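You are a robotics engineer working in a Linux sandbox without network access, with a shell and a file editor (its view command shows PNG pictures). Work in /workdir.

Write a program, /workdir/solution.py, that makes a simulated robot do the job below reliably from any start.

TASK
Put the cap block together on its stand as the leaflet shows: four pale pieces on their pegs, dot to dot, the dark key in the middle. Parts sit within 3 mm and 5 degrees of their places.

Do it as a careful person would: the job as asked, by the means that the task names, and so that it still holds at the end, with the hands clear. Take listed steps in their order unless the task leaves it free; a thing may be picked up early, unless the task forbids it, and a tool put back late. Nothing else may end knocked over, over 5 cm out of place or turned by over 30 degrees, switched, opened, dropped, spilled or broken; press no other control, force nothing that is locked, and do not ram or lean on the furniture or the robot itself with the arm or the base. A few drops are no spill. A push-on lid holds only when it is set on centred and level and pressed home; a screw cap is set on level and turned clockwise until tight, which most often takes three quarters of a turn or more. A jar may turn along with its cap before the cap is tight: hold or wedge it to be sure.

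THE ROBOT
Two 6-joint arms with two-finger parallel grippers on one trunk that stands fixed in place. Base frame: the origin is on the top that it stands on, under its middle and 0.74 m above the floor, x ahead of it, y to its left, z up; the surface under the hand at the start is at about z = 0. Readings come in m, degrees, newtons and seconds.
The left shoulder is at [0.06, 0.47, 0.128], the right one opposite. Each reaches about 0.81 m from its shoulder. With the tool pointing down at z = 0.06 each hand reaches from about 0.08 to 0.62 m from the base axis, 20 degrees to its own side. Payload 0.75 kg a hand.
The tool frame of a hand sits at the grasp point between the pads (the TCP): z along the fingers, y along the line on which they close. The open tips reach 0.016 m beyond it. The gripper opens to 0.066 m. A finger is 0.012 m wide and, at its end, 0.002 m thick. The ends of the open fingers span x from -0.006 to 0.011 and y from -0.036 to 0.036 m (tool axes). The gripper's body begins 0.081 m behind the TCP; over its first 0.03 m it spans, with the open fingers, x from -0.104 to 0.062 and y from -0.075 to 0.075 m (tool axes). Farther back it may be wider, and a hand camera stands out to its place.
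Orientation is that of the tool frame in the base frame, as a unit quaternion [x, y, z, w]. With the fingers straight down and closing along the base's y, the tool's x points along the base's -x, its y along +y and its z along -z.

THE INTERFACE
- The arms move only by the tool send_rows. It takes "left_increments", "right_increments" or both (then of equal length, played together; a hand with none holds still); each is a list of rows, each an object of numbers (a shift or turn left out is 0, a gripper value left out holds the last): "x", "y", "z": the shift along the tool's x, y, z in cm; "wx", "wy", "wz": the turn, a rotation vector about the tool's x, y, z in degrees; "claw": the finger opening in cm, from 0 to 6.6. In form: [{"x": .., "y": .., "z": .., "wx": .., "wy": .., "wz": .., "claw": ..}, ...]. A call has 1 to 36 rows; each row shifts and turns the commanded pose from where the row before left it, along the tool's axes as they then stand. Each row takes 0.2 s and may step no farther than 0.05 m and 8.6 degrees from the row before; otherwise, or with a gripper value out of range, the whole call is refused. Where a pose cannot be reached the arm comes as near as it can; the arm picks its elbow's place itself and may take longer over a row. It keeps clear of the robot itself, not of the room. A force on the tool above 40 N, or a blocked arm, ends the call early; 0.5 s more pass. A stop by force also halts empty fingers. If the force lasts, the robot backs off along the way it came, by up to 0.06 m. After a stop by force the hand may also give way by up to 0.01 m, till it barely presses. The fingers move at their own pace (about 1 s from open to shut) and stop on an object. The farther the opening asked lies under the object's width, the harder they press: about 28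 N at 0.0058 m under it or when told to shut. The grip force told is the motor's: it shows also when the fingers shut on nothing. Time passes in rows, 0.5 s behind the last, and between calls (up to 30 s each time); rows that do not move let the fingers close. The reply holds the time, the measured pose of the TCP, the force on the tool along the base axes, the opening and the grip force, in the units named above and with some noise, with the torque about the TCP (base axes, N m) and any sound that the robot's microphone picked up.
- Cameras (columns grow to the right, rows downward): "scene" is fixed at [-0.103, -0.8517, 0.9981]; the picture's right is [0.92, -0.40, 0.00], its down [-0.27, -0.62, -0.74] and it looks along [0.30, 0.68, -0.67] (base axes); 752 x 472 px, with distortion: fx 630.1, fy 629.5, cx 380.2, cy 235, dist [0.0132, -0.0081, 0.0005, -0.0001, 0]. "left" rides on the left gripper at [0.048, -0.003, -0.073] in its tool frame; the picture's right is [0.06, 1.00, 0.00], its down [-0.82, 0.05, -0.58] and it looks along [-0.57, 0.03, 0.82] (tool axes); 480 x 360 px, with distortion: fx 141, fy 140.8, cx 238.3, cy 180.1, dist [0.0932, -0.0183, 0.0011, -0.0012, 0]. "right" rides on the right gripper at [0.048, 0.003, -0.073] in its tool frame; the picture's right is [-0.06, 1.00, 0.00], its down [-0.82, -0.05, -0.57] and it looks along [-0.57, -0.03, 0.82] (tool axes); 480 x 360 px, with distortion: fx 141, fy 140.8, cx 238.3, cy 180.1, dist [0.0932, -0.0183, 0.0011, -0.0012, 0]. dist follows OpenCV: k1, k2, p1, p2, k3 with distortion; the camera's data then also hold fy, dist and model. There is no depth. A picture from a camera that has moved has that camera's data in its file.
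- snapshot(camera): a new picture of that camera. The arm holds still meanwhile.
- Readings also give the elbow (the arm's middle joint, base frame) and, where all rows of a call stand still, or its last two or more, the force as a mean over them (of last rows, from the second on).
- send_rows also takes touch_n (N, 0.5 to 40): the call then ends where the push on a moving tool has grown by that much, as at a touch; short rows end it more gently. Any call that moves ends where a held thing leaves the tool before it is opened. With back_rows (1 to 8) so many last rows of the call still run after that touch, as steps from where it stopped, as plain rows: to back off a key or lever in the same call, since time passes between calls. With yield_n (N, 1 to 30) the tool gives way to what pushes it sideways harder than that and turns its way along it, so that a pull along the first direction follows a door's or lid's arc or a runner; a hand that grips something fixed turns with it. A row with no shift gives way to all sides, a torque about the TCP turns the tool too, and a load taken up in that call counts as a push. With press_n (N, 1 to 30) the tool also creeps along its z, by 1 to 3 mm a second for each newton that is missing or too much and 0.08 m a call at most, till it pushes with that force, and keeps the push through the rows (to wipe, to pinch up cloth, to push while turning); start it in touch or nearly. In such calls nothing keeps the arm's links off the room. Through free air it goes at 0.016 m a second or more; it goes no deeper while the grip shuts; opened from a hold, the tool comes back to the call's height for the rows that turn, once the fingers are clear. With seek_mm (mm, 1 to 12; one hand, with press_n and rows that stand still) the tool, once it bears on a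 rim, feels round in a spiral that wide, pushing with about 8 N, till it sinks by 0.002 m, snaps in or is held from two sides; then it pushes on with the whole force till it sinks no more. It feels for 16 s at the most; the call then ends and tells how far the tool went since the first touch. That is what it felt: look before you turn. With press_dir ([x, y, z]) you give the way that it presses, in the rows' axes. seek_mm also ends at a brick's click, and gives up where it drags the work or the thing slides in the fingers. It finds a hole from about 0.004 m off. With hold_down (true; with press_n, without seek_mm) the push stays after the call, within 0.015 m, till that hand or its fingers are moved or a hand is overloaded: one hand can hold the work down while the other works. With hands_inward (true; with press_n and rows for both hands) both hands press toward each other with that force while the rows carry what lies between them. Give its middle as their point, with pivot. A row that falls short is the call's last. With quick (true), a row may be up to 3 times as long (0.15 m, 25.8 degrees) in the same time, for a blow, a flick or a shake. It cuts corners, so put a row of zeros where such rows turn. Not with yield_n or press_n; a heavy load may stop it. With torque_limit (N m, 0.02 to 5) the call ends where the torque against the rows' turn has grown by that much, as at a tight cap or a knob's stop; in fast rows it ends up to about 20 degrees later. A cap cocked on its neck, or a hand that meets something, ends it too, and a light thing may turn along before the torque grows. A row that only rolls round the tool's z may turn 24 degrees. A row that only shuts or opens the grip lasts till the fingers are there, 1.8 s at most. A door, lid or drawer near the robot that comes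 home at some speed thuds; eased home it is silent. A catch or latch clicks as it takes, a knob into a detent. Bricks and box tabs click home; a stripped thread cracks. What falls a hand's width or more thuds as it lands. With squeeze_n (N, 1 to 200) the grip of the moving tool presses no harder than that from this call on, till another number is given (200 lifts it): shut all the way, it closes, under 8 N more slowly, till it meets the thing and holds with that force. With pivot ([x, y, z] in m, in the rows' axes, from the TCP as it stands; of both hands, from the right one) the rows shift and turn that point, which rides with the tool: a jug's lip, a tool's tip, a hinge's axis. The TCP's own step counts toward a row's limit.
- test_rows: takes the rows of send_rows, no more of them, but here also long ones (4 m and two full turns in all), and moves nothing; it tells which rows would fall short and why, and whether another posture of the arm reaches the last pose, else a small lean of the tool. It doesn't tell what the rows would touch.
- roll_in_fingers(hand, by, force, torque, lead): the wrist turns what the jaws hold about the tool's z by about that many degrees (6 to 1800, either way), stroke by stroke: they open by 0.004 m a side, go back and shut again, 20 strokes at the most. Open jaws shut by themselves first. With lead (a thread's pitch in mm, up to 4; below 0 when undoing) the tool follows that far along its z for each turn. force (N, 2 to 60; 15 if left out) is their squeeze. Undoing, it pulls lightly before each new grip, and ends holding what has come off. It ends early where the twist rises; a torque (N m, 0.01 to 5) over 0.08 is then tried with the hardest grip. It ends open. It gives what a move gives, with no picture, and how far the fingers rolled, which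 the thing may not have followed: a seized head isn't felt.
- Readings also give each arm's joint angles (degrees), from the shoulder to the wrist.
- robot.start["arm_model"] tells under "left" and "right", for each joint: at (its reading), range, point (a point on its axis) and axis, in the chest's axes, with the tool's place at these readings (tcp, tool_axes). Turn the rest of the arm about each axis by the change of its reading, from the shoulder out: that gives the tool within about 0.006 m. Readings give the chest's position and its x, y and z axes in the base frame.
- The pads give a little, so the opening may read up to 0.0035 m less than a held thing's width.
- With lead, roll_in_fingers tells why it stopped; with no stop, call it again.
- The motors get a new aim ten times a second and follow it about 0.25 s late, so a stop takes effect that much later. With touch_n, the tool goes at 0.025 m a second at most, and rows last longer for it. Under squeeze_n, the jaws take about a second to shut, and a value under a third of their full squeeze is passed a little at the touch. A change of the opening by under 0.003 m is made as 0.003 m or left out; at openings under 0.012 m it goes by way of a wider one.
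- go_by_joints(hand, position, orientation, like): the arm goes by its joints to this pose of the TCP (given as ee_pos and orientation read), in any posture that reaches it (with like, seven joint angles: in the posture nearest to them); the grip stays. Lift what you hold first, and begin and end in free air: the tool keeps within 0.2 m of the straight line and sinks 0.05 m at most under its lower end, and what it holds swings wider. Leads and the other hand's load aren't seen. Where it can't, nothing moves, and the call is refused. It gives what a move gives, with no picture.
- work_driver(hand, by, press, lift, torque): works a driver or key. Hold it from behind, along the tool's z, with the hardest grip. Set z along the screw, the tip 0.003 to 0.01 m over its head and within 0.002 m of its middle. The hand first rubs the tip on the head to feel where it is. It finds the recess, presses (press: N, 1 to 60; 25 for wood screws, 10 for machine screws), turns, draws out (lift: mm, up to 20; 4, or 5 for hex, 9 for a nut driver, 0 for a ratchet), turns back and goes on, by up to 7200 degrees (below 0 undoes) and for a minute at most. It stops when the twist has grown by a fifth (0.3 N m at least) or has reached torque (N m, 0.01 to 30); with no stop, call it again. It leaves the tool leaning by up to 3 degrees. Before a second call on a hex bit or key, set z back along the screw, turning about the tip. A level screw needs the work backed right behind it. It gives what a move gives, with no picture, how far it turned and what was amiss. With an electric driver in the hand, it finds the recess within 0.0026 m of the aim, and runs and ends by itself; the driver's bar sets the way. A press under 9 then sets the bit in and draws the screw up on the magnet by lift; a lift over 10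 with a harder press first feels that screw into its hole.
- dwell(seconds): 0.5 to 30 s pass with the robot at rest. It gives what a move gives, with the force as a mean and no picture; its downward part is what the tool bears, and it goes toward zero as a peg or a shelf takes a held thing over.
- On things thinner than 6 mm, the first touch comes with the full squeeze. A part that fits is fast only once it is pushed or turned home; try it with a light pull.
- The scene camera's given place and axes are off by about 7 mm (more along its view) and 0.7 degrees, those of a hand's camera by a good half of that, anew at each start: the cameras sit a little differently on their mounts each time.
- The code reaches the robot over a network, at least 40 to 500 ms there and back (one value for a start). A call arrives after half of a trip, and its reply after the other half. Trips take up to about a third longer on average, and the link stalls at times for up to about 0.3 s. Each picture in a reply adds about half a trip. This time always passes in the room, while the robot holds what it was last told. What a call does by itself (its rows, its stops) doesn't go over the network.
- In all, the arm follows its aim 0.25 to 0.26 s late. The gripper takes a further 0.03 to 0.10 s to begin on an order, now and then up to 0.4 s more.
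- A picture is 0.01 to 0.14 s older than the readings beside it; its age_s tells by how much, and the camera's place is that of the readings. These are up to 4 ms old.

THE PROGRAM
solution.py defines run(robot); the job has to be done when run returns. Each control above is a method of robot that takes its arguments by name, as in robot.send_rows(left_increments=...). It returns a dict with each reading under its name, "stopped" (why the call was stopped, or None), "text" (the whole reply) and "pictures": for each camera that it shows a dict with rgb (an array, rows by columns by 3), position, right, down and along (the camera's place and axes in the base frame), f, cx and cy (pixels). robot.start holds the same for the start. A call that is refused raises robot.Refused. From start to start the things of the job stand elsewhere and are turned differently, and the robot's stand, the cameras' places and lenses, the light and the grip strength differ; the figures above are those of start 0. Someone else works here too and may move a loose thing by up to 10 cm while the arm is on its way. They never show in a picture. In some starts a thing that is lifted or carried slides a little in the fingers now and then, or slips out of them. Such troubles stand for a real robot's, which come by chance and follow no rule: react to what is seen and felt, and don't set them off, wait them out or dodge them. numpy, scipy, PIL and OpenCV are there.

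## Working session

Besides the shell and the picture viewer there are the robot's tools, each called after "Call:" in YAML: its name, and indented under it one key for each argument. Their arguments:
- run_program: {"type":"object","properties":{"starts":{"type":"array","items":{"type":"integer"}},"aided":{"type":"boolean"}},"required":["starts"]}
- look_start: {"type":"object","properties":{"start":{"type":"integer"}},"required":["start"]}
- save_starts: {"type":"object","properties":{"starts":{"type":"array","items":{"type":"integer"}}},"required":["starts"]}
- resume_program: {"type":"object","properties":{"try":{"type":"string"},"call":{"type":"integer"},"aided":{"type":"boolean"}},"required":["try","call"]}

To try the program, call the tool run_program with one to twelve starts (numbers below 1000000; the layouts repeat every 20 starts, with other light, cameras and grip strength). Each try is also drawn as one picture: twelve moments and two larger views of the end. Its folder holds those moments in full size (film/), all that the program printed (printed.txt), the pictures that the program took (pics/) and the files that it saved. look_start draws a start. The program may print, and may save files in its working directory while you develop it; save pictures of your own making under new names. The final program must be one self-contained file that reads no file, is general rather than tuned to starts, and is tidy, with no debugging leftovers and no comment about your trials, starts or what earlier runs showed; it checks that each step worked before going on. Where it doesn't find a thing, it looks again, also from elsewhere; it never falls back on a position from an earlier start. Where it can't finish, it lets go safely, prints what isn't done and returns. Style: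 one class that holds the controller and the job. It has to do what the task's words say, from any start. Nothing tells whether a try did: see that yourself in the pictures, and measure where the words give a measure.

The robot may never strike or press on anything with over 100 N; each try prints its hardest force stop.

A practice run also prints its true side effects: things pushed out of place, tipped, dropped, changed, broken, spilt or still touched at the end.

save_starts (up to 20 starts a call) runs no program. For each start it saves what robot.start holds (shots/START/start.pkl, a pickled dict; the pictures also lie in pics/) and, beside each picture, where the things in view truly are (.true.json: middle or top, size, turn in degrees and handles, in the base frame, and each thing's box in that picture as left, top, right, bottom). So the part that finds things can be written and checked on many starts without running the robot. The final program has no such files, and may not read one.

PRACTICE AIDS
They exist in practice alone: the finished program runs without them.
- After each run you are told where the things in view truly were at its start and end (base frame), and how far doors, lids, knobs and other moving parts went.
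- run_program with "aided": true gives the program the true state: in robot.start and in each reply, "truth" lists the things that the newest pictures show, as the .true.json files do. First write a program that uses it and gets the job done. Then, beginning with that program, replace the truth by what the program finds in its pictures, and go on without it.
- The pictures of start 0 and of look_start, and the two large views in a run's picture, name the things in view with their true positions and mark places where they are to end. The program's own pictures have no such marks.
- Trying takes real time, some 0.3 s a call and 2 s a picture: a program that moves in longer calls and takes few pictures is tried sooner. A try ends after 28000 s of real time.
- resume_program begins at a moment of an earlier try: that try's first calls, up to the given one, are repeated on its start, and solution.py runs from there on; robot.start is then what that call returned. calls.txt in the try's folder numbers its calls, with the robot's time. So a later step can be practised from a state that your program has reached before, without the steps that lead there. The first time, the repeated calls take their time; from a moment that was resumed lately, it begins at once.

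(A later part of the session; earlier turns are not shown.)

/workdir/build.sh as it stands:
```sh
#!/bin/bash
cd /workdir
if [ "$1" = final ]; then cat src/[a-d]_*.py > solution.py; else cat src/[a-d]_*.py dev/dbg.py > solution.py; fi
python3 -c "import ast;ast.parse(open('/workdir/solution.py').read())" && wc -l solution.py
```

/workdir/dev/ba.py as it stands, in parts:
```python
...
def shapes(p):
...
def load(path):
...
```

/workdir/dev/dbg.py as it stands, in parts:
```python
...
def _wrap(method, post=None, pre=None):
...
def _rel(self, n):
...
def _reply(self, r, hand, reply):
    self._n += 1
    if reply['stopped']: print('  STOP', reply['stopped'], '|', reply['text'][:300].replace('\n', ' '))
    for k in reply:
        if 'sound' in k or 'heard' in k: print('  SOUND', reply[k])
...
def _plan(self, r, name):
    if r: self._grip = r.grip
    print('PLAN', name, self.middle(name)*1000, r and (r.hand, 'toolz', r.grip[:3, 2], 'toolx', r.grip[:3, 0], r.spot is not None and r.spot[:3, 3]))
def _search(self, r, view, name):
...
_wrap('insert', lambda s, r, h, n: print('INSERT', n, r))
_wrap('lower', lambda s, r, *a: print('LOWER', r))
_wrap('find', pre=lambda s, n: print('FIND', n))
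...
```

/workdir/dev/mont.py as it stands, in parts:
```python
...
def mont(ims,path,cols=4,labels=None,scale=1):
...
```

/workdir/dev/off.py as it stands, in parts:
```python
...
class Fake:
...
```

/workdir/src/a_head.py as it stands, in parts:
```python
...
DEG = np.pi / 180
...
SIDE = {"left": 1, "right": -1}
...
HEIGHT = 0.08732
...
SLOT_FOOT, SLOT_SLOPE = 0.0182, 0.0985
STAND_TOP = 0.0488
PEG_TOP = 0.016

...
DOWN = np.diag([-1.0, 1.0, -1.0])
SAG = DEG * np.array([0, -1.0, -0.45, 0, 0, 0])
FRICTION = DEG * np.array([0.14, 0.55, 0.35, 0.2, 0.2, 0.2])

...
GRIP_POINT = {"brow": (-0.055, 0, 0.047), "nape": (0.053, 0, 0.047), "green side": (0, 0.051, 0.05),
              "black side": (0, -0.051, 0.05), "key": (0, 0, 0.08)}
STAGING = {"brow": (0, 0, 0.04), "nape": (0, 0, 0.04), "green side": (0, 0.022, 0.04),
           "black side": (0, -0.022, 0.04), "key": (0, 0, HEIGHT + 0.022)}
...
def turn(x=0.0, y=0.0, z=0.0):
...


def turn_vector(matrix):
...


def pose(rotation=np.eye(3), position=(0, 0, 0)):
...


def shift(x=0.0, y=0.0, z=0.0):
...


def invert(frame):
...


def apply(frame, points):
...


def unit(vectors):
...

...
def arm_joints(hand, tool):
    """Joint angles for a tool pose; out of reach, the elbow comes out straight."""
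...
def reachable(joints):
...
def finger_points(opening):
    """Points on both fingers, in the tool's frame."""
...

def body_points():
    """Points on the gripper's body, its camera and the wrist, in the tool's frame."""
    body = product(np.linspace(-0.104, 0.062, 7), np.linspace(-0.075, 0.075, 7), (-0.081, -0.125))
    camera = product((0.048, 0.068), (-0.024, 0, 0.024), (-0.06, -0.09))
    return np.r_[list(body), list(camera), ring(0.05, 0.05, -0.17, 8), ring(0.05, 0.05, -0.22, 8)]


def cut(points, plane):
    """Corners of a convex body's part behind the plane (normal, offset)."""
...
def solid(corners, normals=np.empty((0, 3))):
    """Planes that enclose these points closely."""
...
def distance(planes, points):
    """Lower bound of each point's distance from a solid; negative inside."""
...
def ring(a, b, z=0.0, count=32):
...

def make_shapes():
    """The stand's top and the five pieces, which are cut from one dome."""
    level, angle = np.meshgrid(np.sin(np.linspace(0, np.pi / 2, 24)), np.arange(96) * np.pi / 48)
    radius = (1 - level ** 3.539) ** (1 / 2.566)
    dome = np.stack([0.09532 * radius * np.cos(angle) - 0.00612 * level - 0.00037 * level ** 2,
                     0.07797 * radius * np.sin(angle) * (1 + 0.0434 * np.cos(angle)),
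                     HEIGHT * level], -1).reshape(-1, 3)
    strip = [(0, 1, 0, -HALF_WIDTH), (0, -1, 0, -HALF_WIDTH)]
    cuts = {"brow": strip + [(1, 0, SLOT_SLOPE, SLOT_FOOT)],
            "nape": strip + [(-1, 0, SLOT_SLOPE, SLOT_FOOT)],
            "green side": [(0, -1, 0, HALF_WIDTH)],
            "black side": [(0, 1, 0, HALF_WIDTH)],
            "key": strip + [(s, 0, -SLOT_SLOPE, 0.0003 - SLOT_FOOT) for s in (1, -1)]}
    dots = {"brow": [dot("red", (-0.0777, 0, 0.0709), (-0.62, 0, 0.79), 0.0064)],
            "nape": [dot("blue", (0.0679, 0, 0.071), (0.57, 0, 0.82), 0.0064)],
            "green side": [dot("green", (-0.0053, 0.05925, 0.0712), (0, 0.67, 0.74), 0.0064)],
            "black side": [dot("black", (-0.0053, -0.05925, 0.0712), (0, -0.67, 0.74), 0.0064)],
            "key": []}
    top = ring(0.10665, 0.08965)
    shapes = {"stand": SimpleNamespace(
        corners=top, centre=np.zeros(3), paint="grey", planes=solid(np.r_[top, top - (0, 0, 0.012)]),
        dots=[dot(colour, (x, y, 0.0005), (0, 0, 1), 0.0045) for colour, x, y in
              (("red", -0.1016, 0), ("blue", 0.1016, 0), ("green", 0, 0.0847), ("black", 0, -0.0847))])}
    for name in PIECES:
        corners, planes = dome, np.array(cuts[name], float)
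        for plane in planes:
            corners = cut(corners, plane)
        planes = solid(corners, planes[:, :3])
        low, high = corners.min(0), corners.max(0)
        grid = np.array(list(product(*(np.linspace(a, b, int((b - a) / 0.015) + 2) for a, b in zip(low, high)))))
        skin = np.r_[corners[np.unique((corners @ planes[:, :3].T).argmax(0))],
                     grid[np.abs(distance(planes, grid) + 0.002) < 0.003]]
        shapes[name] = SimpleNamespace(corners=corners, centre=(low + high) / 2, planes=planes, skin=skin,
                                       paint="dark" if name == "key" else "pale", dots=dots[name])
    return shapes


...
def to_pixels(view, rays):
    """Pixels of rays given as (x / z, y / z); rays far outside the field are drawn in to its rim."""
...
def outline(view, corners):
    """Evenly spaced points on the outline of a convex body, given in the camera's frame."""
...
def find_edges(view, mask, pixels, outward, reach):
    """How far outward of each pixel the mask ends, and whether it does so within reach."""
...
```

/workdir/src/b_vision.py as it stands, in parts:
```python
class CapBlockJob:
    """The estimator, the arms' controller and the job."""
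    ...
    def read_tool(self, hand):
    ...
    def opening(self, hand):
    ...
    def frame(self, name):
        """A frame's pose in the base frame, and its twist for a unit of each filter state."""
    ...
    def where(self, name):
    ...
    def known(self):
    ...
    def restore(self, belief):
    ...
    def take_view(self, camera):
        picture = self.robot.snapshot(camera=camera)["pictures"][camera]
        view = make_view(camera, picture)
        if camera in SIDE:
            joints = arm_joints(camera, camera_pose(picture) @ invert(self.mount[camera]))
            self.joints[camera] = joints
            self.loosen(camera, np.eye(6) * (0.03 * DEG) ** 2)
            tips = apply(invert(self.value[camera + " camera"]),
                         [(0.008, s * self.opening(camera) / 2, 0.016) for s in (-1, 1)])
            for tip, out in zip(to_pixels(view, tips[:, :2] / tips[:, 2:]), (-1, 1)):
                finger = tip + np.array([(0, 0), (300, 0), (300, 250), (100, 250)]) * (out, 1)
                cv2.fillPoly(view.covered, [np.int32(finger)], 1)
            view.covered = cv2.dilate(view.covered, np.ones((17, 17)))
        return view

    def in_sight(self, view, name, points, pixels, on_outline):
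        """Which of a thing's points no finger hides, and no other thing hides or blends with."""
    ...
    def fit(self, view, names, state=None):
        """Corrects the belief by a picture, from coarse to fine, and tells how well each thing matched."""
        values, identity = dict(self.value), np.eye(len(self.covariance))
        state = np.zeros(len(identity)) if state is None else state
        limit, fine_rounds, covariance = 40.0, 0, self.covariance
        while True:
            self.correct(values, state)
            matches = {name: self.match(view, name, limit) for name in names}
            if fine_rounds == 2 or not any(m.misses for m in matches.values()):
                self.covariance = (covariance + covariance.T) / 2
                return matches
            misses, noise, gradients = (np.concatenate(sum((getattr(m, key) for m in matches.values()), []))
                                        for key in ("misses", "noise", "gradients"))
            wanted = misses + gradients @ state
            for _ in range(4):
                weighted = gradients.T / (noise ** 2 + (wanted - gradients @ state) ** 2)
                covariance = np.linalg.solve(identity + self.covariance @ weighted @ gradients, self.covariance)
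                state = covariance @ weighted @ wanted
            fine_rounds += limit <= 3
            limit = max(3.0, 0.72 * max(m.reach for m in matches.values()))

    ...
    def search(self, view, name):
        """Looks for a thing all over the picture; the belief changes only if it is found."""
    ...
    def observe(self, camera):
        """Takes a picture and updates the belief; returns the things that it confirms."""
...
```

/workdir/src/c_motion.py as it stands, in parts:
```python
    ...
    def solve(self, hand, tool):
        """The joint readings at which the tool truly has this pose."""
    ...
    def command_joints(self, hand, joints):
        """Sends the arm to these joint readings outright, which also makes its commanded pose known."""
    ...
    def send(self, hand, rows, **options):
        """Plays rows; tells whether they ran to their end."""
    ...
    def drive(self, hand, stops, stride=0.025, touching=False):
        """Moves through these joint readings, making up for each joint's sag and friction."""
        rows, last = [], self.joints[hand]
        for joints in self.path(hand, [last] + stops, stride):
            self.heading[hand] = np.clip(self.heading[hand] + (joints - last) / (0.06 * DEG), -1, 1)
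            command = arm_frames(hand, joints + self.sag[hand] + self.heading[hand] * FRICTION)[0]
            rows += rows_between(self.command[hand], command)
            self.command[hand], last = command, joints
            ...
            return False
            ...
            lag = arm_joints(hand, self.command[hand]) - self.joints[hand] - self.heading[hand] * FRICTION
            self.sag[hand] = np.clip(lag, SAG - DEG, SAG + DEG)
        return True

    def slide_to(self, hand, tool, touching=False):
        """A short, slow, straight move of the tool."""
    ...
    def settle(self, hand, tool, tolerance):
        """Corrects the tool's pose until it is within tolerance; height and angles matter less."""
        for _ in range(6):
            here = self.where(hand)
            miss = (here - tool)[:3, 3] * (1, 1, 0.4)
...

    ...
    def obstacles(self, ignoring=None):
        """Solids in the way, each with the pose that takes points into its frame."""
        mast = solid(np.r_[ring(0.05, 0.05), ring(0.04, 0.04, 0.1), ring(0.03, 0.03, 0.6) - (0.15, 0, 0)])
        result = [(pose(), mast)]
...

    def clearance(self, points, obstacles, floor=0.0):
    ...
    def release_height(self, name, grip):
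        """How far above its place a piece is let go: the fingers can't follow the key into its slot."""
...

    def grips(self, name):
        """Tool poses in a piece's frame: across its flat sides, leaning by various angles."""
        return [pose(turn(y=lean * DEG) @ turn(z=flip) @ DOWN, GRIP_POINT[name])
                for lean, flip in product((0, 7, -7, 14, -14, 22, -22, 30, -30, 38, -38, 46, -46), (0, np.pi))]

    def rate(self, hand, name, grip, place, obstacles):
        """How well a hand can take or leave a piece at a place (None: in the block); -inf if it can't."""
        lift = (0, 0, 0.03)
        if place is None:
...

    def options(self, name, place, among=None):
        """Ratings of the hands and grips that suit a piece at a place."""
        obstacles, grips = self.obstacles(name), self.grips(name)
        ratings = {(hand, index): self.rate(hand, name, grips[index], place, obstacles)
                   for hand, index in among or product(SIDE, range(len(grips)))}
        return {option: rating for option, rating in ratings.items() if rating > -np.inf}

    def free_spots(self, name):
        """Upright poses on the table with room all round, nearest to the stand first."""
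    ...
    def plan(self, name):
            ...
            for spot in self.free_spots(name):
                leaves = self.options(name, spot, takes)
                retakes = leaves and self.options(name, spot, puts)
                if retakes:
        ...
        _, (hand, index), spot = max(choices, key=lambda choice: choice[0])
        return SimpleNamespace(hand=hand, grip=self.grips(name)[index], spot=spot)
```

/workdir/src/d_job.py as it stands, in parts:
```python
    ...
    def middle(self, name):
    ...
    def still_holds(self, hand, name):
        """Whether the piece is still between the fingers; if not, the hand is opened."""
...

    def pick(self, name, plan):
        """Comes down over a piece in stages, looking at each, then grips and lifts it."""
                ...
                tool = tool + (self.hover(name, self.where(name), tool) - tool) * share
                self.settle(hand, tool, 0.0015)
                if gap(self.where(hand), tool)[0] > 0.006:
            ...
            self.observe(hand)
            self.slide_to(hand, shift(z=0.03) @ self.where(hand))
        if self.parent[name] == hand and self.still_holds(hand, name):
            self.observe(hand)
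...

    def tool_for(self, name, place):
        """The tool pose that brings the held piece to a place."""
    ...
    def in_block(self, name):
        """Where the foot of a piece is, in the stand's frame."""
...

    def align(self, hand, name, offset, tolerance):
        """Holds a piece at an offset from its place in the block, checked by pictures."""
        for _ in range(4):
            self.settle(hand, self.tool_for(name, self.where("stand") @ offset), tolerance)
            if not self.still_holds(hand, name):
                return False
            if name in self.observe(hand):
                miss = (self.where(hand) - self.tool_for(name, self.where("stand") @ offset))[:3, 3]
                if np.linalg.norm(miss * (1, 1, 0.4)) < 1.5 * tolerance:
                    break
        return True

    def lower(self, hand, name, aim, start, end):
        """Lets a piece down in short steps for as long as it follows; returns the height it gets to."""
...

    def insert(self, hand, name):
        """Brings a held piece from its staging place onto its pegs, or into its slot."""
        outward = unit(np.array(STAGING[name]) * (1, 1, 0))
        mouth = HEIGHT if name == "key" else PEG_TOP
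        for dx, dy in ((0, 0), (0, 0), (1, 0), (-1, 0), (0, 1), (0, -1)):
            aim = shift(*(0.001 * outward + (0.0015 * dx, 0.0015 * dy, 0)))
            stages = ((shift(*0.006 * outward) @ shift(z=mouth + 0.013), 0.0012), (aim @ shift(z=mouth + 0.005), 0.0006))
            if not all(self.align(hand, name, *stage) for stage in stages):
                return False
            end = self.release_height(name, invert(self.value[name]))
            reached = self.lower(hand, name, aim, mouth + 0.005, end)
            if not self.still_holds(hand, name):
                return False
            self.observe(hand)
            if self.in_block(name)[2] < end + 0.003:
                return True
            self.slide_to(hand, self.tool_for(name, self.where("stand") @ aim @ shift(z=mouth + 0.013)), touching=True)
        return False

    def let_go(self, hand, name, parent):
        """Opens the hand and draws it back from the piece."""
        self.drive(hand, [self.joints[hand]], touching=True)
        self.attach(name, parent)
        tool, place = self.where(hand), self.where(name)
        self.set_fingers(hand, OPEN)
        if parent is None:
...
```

```bash
cd /workdir/runs/007_start0; head -8 printed.txt | sed 's/left joints allow[^]]*]//' | cut -c1-420
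```

```text
start 145.3 None [282.8  26.4 113.5] [0. 0. 0.] [-2.0, 5.2, 11.6] | 
{}{'z': -0.7} 146.8 None [281.7  26.9 108.1] [0.69 0.24 0.1 ] [-3.2, 5.4, -2.4] | 
{'press_n': 10, 'seek_mm': 4}{} 165.2 None [282.2  27.8  97.8] [-0.91 -0.12  0.25] [-2.6, 0.8, 11.6] |  the left tool went since the first touch: [-0.0002, 0.0018, -0.0008]
{}{} 166.7 None [282.3  27.8  97.8] [-0.91 -0.12  0.25] [-1.6, 0.3, 11.1] | 
{}{'z': -0.3} 168.7 None [282.4  27.6  97.9] [-0.45  0.11  0.35] [-2.5, 0.9, -1.6] | 
{}{'z': -0.3} 171.2 None [282.   27.3 106.9] [0.23 0.46 0.34] [-0.4, -4.1, -5.9] | 
{}{'x': 0.3} 172.8 None [282.   27.4 107. ] [0.23 0.46 0.34] [1.4, -5.8, -4.9] | 
{'touch_n': 8}{'z': 0.3} 175.0 stopped in row 6 (left hand): the force on the tool changed by as much as was asked; the commanded pose now lies on the row's line, as far along as the tool got [281.8  27.5 100.4] [0.12 0.12 0.34] [-0.7, 2.2, -1.5] |  stopped in row 6 (left hand): the force on the tool changed by as much as was asked; the commanded pose now lies on the row's line, as far along as the tool got
```

```bash
cd /workdir/dev; cat >> off.py <<'E'
import glob
def load_run(path):
    path=glob.glob('/workdir/runs/'+path+'*')[0] if not os.path.isdir(path) else path
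    L=[e for e in pickle.load(open(path+'/log.pkl','rb')) if e['kind']=='view']
    files={c:sorted(glob.glob(f'{path}/pics/*_{c}.png'))[1:] for c in ('scene','left','right')}
    for e in L: e['file']=files[e['camera']].pop(0)
    return {e['n']:e for e in L}
def picture(e):
    p=json.load(open(e['file'][:-3]+'json')); p['rgb']=cv2.imread(e['file'])[...,::-1].copy(); return p
_job=None
def job_at(e,after=False):
    global _job
    if _job is None: _job=CapBlockJob(Fake(pickle.load(open('/workdir/shots/0/start.pkl','rb'))))
    job=_job; job.restore(e['after'] if after else e['belief']); job.doubted=set(e['doubted_after'] if after else e['doubted']); job.joints=dict(e['joints']); job.mount=e['mount']; job.reply=e['reply']; job.robot.pic=picture(e)
    return job
def marks(job,view,scale=1,mask=None):
    base=view.rgb if mask is None else view.rgb*0.6+view.masks[mask][...,None]*[0,0,100]
    im=cv2.resize(np.clip(base,0,255).astype(np.uint8),None,fx=scale,fy=scale,interpolation=cv2.INTER_CUBIC)
    C=job.where(view.camera+' camera'); I=invert(C)
    for nm in job.known():
        sh=job.shapes[nm]; l=outline(view,apply(I@job.where(nm),job.traced(nm) if hasattr(job,'traced') else sh.corners))
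        if not l: continue
        use=l.inside&job.in_sight(view,nm,apply(C,l.points),l.pixels,True)
        t,f=find_edges(view,view.masks[sh.paint],l.pixels,l.outward,3)
        for p,u,a,b in zip(l.pixels,use,t,f):
            cv2.circle(im,tuple(np.int32(((p+.5)*scale-.5)*16)),16,(90,90,200) if not u else (255,0,0) if not b else (0,255,0) if abs(a)<1 else (255,255,0),-1,cv2.LINE_AA,4)
    return im
E
cat > show.py <<'E'
from off import *
R=load_run(sys.argv[1]); ims=[]; ns=list(map(int,sys.argv[2:])); sc=float(os.environ.get('S',1.3))
for n in ns:
    e=R[n]; job=job_at(e,not os.environ.get('RE'))
    if os.environ.get('RE'): print(n,job.observe(e['camera']))
    v=job.take_view(e['camera']); ims.append(marks(job,v,sc,os.environ.get('M')))
mont(ims,'../v/a.png',3 if len(ns)!=4 else 2,labels=ns)
E
M=grey python3 show.py 006 7 15 29 84 106 147
```

```text
(no output)
```

View /workdir/v/a.png

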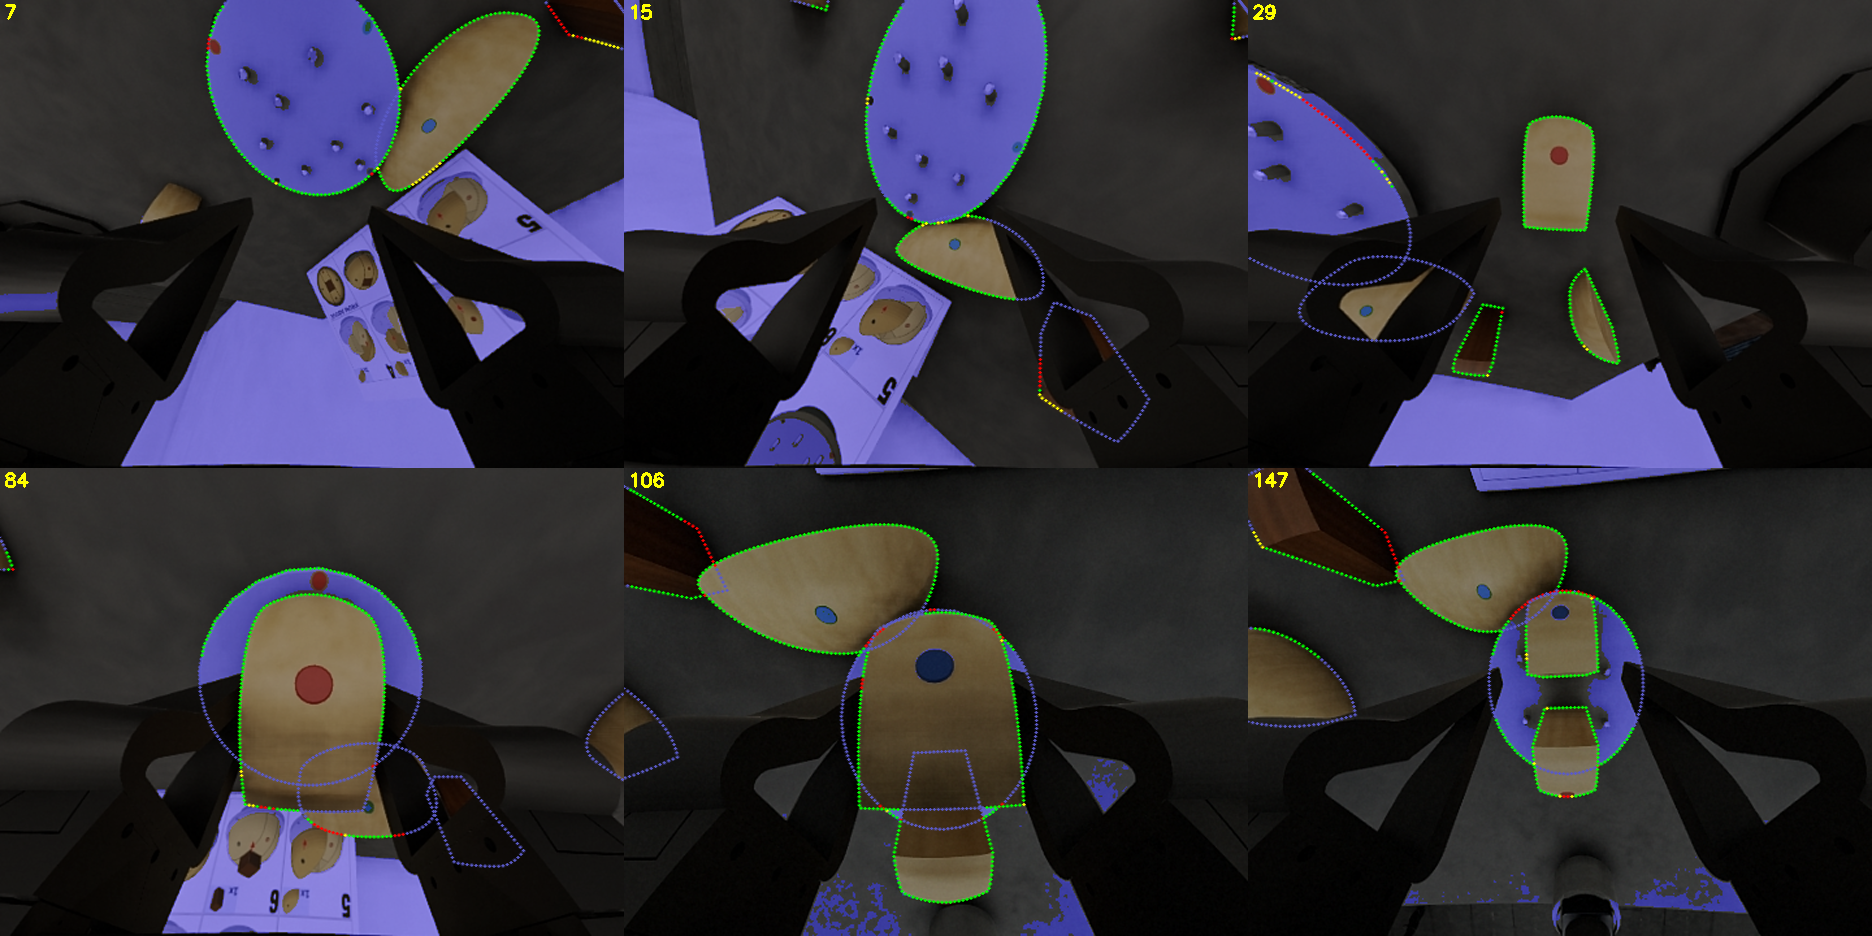

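```bash
cd /workdir/dev; cat > t10.py <<'E'
from off import *
R=load_run('006'); job=job_at(R[147],True); n='green side'
W=job.where(n); obs=job.obstacles(n)
print('puts',{k[0][0]+str(k[1]):round(float(v),1) for k,v in job.options(n,None).items()})
print('piece',[round(1000*distance(p,apply(i@W,job.shapes[n].skin)).min(),1) for i,p in obs])
for dx in (0,-.015,.015,-.03,.03):
  for dz in (0,0.008):
    for op in (0.066,0.06):
      g=shift(dx,0,dz)@job.grips(n)[0]; T=W@g
      print(dx,dz,op,[float(round(1000*distance(p,apply(i@T,np.r_[finger_points(op),job.body])).min(),1)) for i,p in obs],reachable(job.solve('left',T)))
E
python3 t10.py
```

```text
puts {'l0': 0.4, 'l1': 0.6, 'l2': 0.4, 'l5': 0.1}
piece [np.float64(372.7), np.float64(-0.9), np.float64(107.0), np.float64(13.2), np.float64(167.1), np.float64(28.9)]
0 0 0.066 [326.8, -5.4, 63.9, -2.1, 158.1, 43.6] True
0 0 0.06 [326.8, -2.9, 63.9, -2.1, 158.1, 43.6] True
0 0.008 0.066 [326.8, -2.6, 66.7, 5.4, 162.0, 51.6] True
0 0.008 0.06 [326.8, -0.6, 66.7, 5.4, 162.0, 51.6] True
-0.015 0 0.066 [325.6, -13.9, 63.6, -2.8, 170.7, 46.8] True
-0.015 0 0.06 [325.6, -11.4, 63.6, -2.8, 170.7, 46.8] True
-0.015 0.008 0.066 [325.6, -9.2, 64.4, 0.7, 175.0, 54.2] True
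-0.015 0.008 0.06 [325.6, -6.8, 64.4, 1.2, 175.0, 54.2] True
0.015 0 0.066 [325.2, 2.5, 63.2, -2.4, 145.9, 43.6] True
0.015 0 0.06 [325.2, 3.7, 63.2, -2.4, 145.9, 43.6] True
0.015 0.008 0.066 [325.2, 4.4, 64.3, 4.6, 149.7, 51.6] True
0.015 0.008 0.06 [325.2, 6.4, 64.3, 4.6, 149.7, 51.6] True
-0.03 0 0.066 [326.4, -18.1, 63.4, -14.1, 185.1, 52.3] True
-0.03 0 0.06 [326.4, -16.8, 63.4, -13.3, 185.1, 52.3] True
-0.03 0.008 0.066 [326.4, -17.5, 66.2, -13.5, 187.3, 59.8] True
-0.03 0.008 0.06 [326.4, -15.0, 66.2, -13.0, 187.3, 59.8] True
0.03 0 0.066 [327.3, 12.4, 65.1, 8.8, 133.0, 43.6] True
0.03 0 0.06 [327.3, 13.9, 65.1, 8.8, 133.0, 43.6] True
0.03 0.008 0.066 [327.3, 15.9, 66.2, 10.5, 137.5, 51.6] True
0.03 0.008 0.06 [327.3, 17.4, 66.2, 10.5, 137.5, 51.6] True
```

```bash
cd /workdir/dev; cat > t11.py <<'E'
from off import *
L=[e for e in pickle.load(open(f'../runs/005_start1/log.pkl','rb'))['log'] if 'pic' in e]
st=pickle.load(open(f'../shots/1/start.pkl','rb')); job=CapBlockJob(Fake(st))
b,job.mount=pickle.load(open('belief1.pkl','rb')); job.restore(b); ims=[]
for e in L:
    if e['h']!='right': continue
    job.reply=e['r']; job.robot.pic=e['pic']; v=job.take_view('right'); job.joints['left']=arm_joints('left',job.read_tool('left'))
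    M=invert(job.where('right camera'))@job.where('left'); sc=3
    im=cv2.resize(np.uint8(255*(v.rgb/255)**0.5),None,fx=sc,fy=sc,interpolation=cv2.INTER_CUBIC)
    for P,c in ((finger_points(job.opening('left')),(255,255,0)),(job.body[:98:2],(255,0,0)),(job.body[98:110],(0,255,0))):
        P=apply(M,P)
        for p in to_pixels(v,P[:,:2]/P[:,2:]): cv2.circle(im,tuple(np.int32((p+.5)*sc-.5)),2,c,-1)
    ims.append(im[0:600,300:1140])
mont(ims[:4],'../v/a.png',2)
E
python3 t11.py
```

```text
(no output)
```

View /workdir/v/a.png

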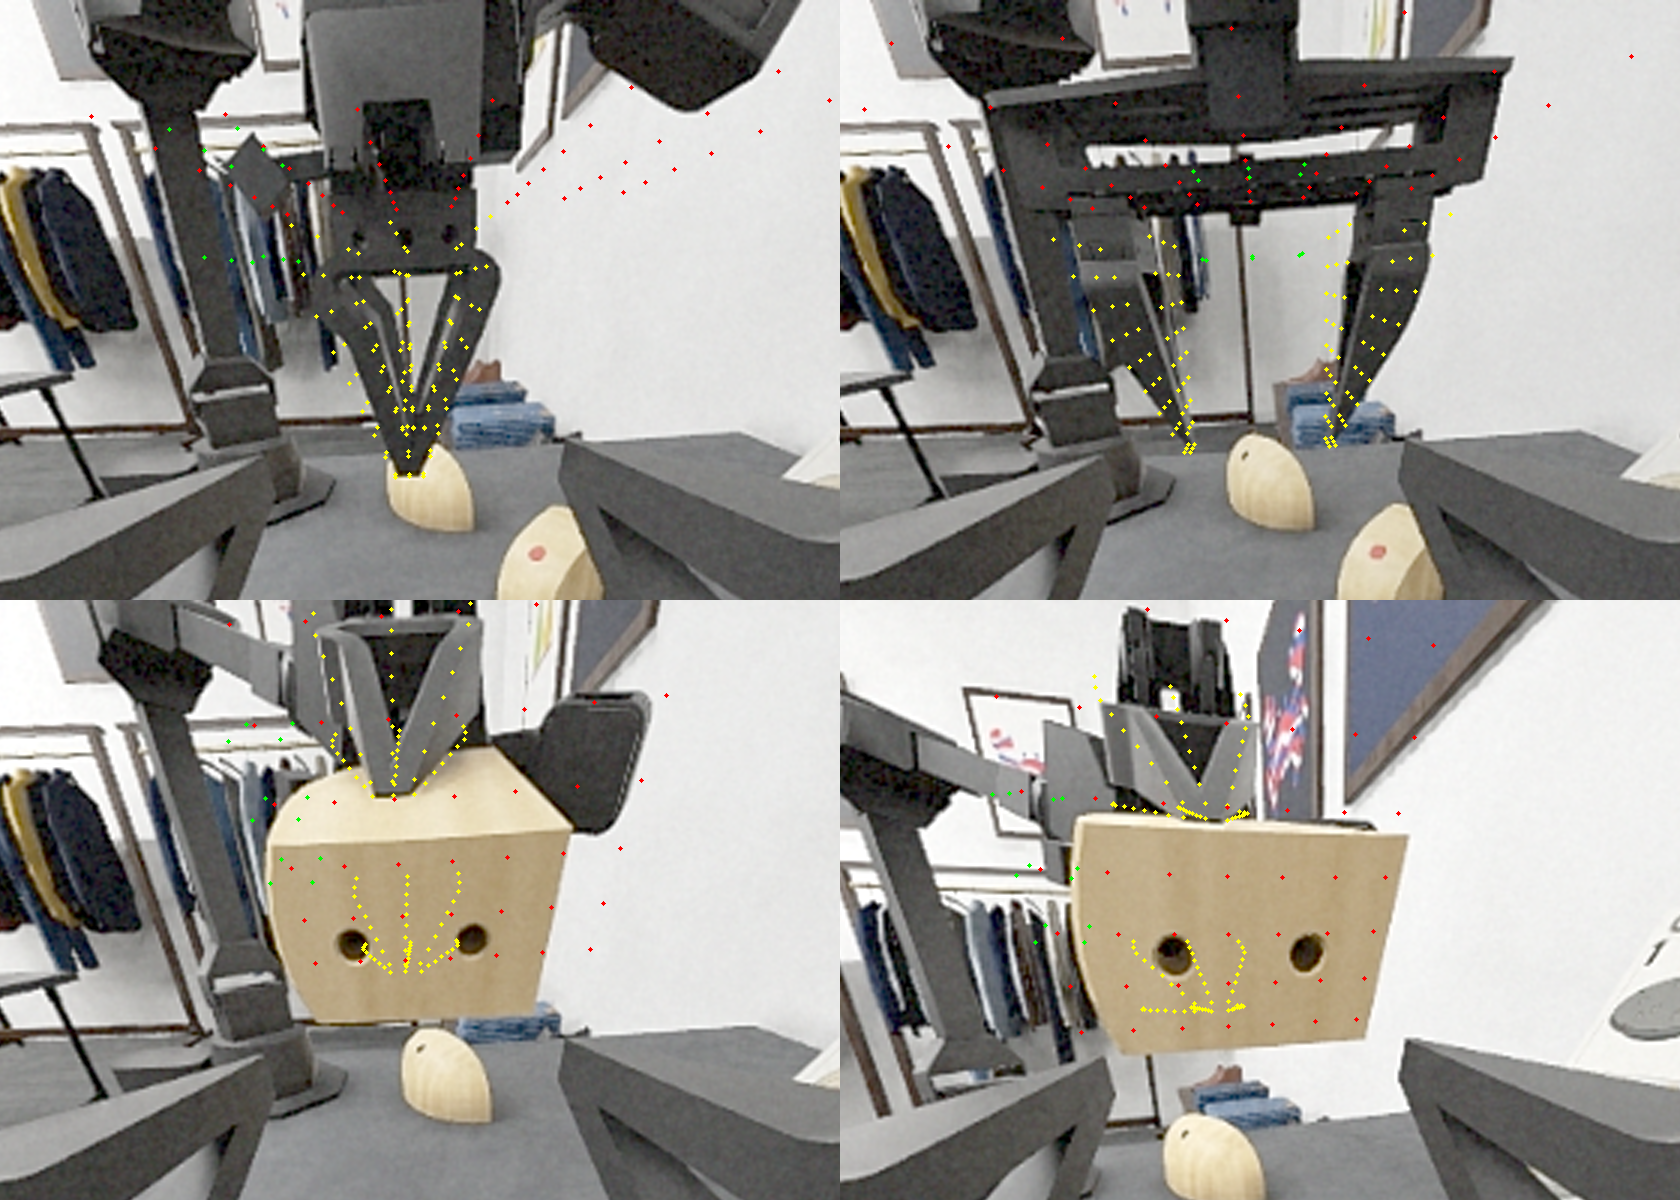

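```bash
cd /workdir/src; cat > ../dev/ed.py <<'E'
import re
class F:
    def __init__(s,p): s.p='/workdir/src/'+p if not p.startswith('/') else p; s.t=open(s.p).read()
    def __enter__(s): return s
    def __exit__(s,*a):
        if a[0] is None: open(s.p,'w').write(s.t)
    def rep(s,a,b):
        assert s.t.count(a)==1,(s.t.count(a),a); s.t=s.t.replace(a,b)
    def fn(s,name,new):
        m=re.search(r'^( *)def '+name+r'\(',s.t,re.M); assert m,name
        ind=m.group(1); e=re.search(r'\n\n+(?= {0,%d}\S)'%len(ind),s.t[m.start():])
        end=m.start()+e.start() if e else len(s.t.rstrip('\n'))
        s.t=s.t[:m.start()]+new.strip('\n')+s.t[end:] if new else s.t[:m.start()]+s.t[end:].lstrip('\n')
E
PYTHONPATH=../dev python3 - <<'E'
from ed import F
with F('a_head.py') as f:
    f.rep('STAND_TOP = 0.0488\nPEG_TOP = 0.016','STAND_TOP = 0.05\nPEG_TOP = 0.015')
    f.rep('top = ring(0.10665, 0.08965)','top = ring(0.10665, 0.08965, -0.0012)')
    f.rep('(x, y, 0.0005)','(x, y, 0.0)')
    f.rep('FRICTION = DEG * np.array([0.14, 0.55, 0.35, 0.2, 0.2, 0.2])','FRICTION = DEG * np.array([0.13, 0.6, 0.38, 0.15, 0.15, 0.15])')
    f.rep('''        planes = solid(corners, planes[:, :3])
''','''        corners = corners + joint_gaps[name]
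        for mark in dots[name]:
            mark.centre, mark.corners = mark.centre + joint_gaps[name], mark.corners + joint_gaps[name]
        planes = solid(corners, planes[:, :3])
''')
    f.rep('''    top = ring(''','''    joint_gaps = {"brow": (0, 0, 0), "nape": (0.001, 0, 0), "green side": (0, 0, 0), "black side": (0, 0, 0),
                  "key": (0.0005, 0, 0)}
    top = ring(''')
    f.fn('body_points','''
def body_points():
    """Points on the gripper's rail, its two camera housings and the wrist, in the tool's frame."""
    rail = product((-0.027, 0, 0.027), np.linspace(-0.076, 0.076, 9), (-0.081, -0.125))
    front = product((0.045, 0.064), (-0.02, 0, 0.02), (-0.07, -0.1))
    back = product((-0.05, -0.08, -0.106), (-0.026, 0, 0.026), (-0.098, -0.14))
    return np.r_[list(rail), list(front), list(back), ring(0.05, 0.05, -0.17, 8), ring(0.05, 0.05, -0.22, 8)]
''')
with F('b_vision.py') as f:
    f.rep('(300, 250), (100, 250)]','(300, 250), (75, 250)]')
with F('c_motion.py') as f:
    f.rep('''            self.sag[hand] = np.clip(lag, SAG - DEG, SAG + DEG)''','''            self.sag[hand] = np.clip(0.3 * self.sag[hand] + 0.7 * lag, SAG - DEG, SAG + DEG)''')
    f.rep('for _ in range(6):\n            here','for _ in range(4):\n            here')
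    f.rep('ring(0.05, 0.05), ring(0.04, 0.04, 0.1), ring(0.03, 0.03, 0.6) - (0.15, 0, 0)]','ring(0.055, 0.055), ring(0.055, 0.055, 0.1), ring(0.05, 0.05, 0.6) - (0.15, 0, 0)]')
    f.fn('grips','''
    def grips(self, name):
        """Tool poses in a piece's frame, across its flat sides; each with a cost for being off its middle."""
        along = (0, 0.015, -0.015, 0.028, -0.028) if "side" in name else (0,) if name == "key" else (0, 0.012, -0.012)
        return [(shift(x, 0, z) @ pose(turn(y=lean * DEG) @ turn(z=flip) @ DOWN, GRIP_POINT[name]), 40 * abs(x) + 60 * z)
                for x, z, lean, flip in product(along, (0, 0.007) if "side" in name else (0,),
                                                (0, 7, -7, 14, -14, 22, -22, 30, -30, 38, -38, 46, -46), (0, np.pi))]
''')
    f.fn('options','''
    def options(self, name, place, among=None):
        """Ratings of the hands and grips that suit a piece at a place, best first."""
        obstacles, grips = self.obstacles(name), self.shapes[name].grips
        ratings = [(self.rate(hand, name, grips[index][0], place, obstacles) - grips[index][1], (hand, index))
                   for hand, index in among or product(SIDE, range(len(grips)))]
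        return {option: rating for rating, option in sorted(ratings, reverse=True) if rating > -np.inf}
''')
    f.rep('self.options(name, spot, takes)','self.options(name, spot, list(takes)[:16])')
    f.rep('self.options(name, spot, puts)','self.options(name, spot, list(puts)[:8])')
    f.rep('grip=self.grips(name)[index]','grip=self.shapes[name].grips[index][0]')
    g=f.t[f.t.index('    def grips('):f.t.index('    def rate(')]
    f.t=f.t.replace(g,'')
    g='\n'.join(l[4:] for l in g.rstrip().split('\n')).replace('grips(self, name)','make_grips(name)')
with F('a_head.py') as f:
    f.rep('def make_shapes():',g+'\n\n\ndef make_shapes():')
    f.rep('dots=dots[name])','dots=dots[name],\n                                       grips=make_grips(name))')
with F('d_job.py') as f:
    f.rep('self.settle(hand, tool, 0.0015)','self.settle(hand, tool, 0.002)')
    f.rep('''            self.slide_to(hand, shift(z=0.03) @ self.where(hand))
''','''            self.lift(hand, name)
''')
    f.rep('''    def pick(self, name, plan):''','''    def lift(self, hand, name):
        """Lifts a gripped piece, easing it away first from anything that it stands close to."""
        tool, obstacles = self.where(hand), self.obstacles(name)
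        points = np.r_[apply(self.where(name), self.shapes[name].skin), apply(tool, finger_points(self.opening(hand)))]
        aside = max(np.r_[np.zeros((1, 3)), ring(0.012, 0.012, count=12)],
                    key=lambda step: min(self.clearance(points + step, obstacles, -1), 0.008))
        if aside.any() and self.parent[name] == hand and self.middle(name)[2] < STAND_TOP + 0.02:
            tool = shift(*aside) @ tool
            self.slide_to(hand, shift(z=0.006) @ tool, touching=True)
        self.slide_to(hand, shift(z=0.03) @ tool)

    def pick(self, name, plan):''')
    f.fn('align','''
    def align(self, hand, name, offset, tolerance):
        """Holds a piece at an offset from its place in the block, checked by pictures."""
        for _ in range(3):
            self.settle(hand, self.tool_for(name, self.where("stand") @ offset), tolerance)
            if not self.still_holds(hand, name):
                return False
            if name in self.observe(hand):
                miss = (self.where(hand) - self.tool_for(name, self.where("stand") @ offset))[:3, 3]
                if np.linalg.norm(miss * (1, 1, 0.4)) < 1.5 * tolerance:
                    break
        return True
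''')
    f.fn('lower','''
    def press_to(self, hand, name, offset):
        """Moves a held piece toward an offset from its place, in touch or not; returns the height it gets to."""
        self.slide_to(hand, self.tool_for(name, self.where("stand") @ offset), touching=True)
        return self.in_block(name)[2]

    def feel_in(self, hand, name):
        """Rubs a piece round on whatever it bears on until it sinks; returns the height it gets to."""
        down = self.read_tool(hand)[2, :3] * -1
        if self.send(hand, [{}] * 3, press_n=8, seek_mm=4, press_dir=down.tolist()):
            self.command_joints(hand, self.joints[hand])
        return self.in_block(name)[2]
''')
    f.fn('insert','''
    def insert(self, hand, name):
        """Brings a held piece from its staging place onto its pegs, or into its slot."""
        outward = unit(np.array(STAGING[name]) * (1, 1, 0))
        mouth = HEIGHT if name == "key" else PEG_TOP
        for _ in range(5):
            above, near, within = (shift(*out * outward[:2], mouth + up)
                                   for out, up in ((0.005, 0.015), (0.001, 0.006), (0.0005, -0.009)))
            if not (self.align(hand, name, above, 0.002) and self.align(hand, name, near, 0.0012)):
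                return False
            height, end = self.press_to(hand, name, within), self.release_height(name, invert(self.value[name]))
            if height > mouth - 0.003:
                self.observe(hand)
                height = self.feel_in(hand, name)
            for push in (0.001, 0.005, 0.01, 0.016):
                if end + 0.0015 < height < mouth - 0.003:
                    height = self.press_to(hand, name, shift(z=end - push))
            if not self.still_holds(hand, name):
                return False
            self.observe(hand)
            if self.in_block(name)[2] < end + 0.0025:
                return True
            self.press_to(hand, name, shift(z=mouth + 0.015))
        return False
''')
with F('/workdir/dev/dbg.py') as f:
    f.rep("_wrap('lower', lambda s, r, *a: print('LOWER', r))","_wrap('feel_in', lambda s, r, h, n: print(f'  #{s._n} FEEL t', s.reply['time_s'], _rel(s, n)))")
    f.rep("print('  STOP', reply['stopped'], '|', reply['text'][:300].replace('\\n', ' '))","print('  STOP', reply['stopped'][:110])\n    for l in reply['text'].split('\\n'):\n        if not l.startswith(('left', 'right', 'chest', 'time_s', 'stopped')): print('  TEXT', l[:200])")
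    f.rep("r.spot is not None and r.spot[:3, 3]))","'at', r.grip[:3, 3]*1000, r.spot is not None and (r.spot[:3, 3], turn_vector(r.spot)/DEG)))")
E
cd ..; ./build.sh
```

```text
1147 solution.py
```

Call:
run_program:
  starts: [0]

```text
start 0: the program ran to its end; ended at 524 s after 217 calls; force stops 0; side effects: none; picture: runs/008_start0/film.png
truly, at the start (base frame, m): brow piece middle [0.185, 0.204, 0.044], turned -63.0 degrees; nape piece middle [0.223, -0.235, 0.043], turned -3.0 degrees; side piece middle [0.442, 0.098, 0.043], turned 10.0 degrees; side piece middle [0.379, 0.379, 0.043], turned -37.0 degrees; block key middle [0.496, 0.238, 0.044], turned 10.0 degrees; cap block leaflet middle [0.65, -0.102, 0.133], turned -90.0 degrees
truly, at the end (base frame, m): brow piece middle [0.277, 0.02, 0.094], turned -90.0 degrees; nape piece middle [0.393, 0.02, 0.093], turned -90.0 degrees; side piece middle [0.335, 0.072, 0.093], turned -90.0 degrees; side piece middle [0.335, -0.032, 0.093], turned -90.0 degrees; block key middle [0.335, 0.02, 0.094], turned 90.0 degrees; cap block leaflet middle [0.65, -0.102, 0.133], turned -90.0 degrees
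1.24  -0.02 107.45] [ 0.33  0.54 -0.04]
  refit green side True 37 44
 #206 see left {'st': '19/32', 'br': '10/10', 'na': '0/10', 'gr': '37/44', 'bl': '44/45', 'ke': '101/114'} ['bl', 'gr', 'ke', 'st'] grip [ 0.73 -0.27 76.98] [0.15 0.09 0.35] w0.0484 key blk [ -1.64   0.89 109.56] [0.23 0.45 0.07]
  #207 t506 drive l   at [339.93  23.02 229.  ] miss [ 0.05 -0.12 -0.14] [-0.12  0.08 -0.18] F[  5. -10.   3.]  key blk [ -0.06  -0.27 102.18] [-0.12  0.08 -0.18]
 #208 see left {'st': '17/30', 'br': '10/10', 'na': '0/9', 'gr': '43/45', 'bl': '43/45', 'ke': '102/114'} ['bl', 'gr', 'ke', 'st'] grip [ 0.71 -0.29 76.96] [0.16 0.01 0.3 ] w0.0484 key blk [ -0.7    0.1  102.37] [ 0.01  0.16 -0.08]
  #209 t509 drive l   at [339.74  23.98 219.34] miss [-0.13  0.84 -0.78] [ 0.01 -0.01 -0.04] F[  5. -10.   3.]  key blk [-0.12  0.85 92.54] [ 0.01 -0.01 -0.04]
 #210 see left {'st': '11/25', 'br': '10/10', 'gr': '41/45', 'bl': '44/47', 'ke': '102/114'} ['bl', 'gr', 'ke'] grip [ 0.67 -0.31 76.97] [ 0.22 -0.03  0.25] w0.0484 key blk [-0.83  0.98 92.8 ] [ 0.05  0.13 -0.02]
  #211 t512 drive l T at [339.97  22.62 207.02] miss [ 0.12 -0.49  1.9 ] [-0.02  0.   -0.23] F[ 5. -9.  3.]  key blk [ 0.12 -0.51 80.22] [-0.02  0.   -0.23]
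  #212 t515 drive l T at [339.96  22.98 157.29] miss [ 0.08 -0.14  1.53] [-0.11  0.04 -0.07] F[ 4. -8. -0.]  key blk [ 0.03 -0.28 30.48] [-0.11  0.04 -0.07]
  refit key True 68 83
 #213 see left {'gr': '40/44', 'bl': '40/42', 'ke': '68/83'} ['bl', 'gr', 'ke'] grip [ 0.72 -0.31 76.96] [0.28 0.29 0.24] w0.0484 key blk [-0.1  -0.13 30.53] [ 0.01 -0.19 -0.16]
INSERT key True
  #214 t518 drive l T at [339.54  23.08 157.57] miss [-0.04  0.1   0.24] [-0.15 -0.07  0.11] F[ 2. -4. -2.]  key blk [-0.05 -0.22 30.77] [-0.13 -0.26 -0.05]
  #215 fingers left 0.066 0.066 0.1
  #216 t523 drive l   at [327.63  23.62 210.29] miss [ 1.52  0.72 -1.13] [-0.   -0.02  0.04] F[-2.  4. -3.]  
 #217 see left {'st': '29/40', 'na': '10/10', 'gr': '52/54', 'bl': '49/50', 'ke': '44/48'} ['bl', 'gr', 'ke', 'st'] 
LETGO key blk [-1.8  -0.16  5.05] [-0.11 -0.62  0.15] misfit 5.99
PLAN key [337.42  23.35  98.54] None
Not done: no grip reaches the key.
END brow blk [-0.02 -0.18  0.62] [ 0.11 -0.07 -0.12]
END nape blk [ 0.41  0.44 -0.3 ] [0.16 0.12 0.23]
END green side blk [ 0.83  0.81 -0.08] [-0.4   0.4  -0.08]
END black side blk [ 0.26 -0.45  0.43] [ 0.2   0.43 -0.  ]
END key blk [-1.8  -0.16  5.05] [-0.11 -0.62  0.15]
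END stand [339.3   23.44  49.83] [ 0.   -0.04  0.03] cpu 41 calls 217
```

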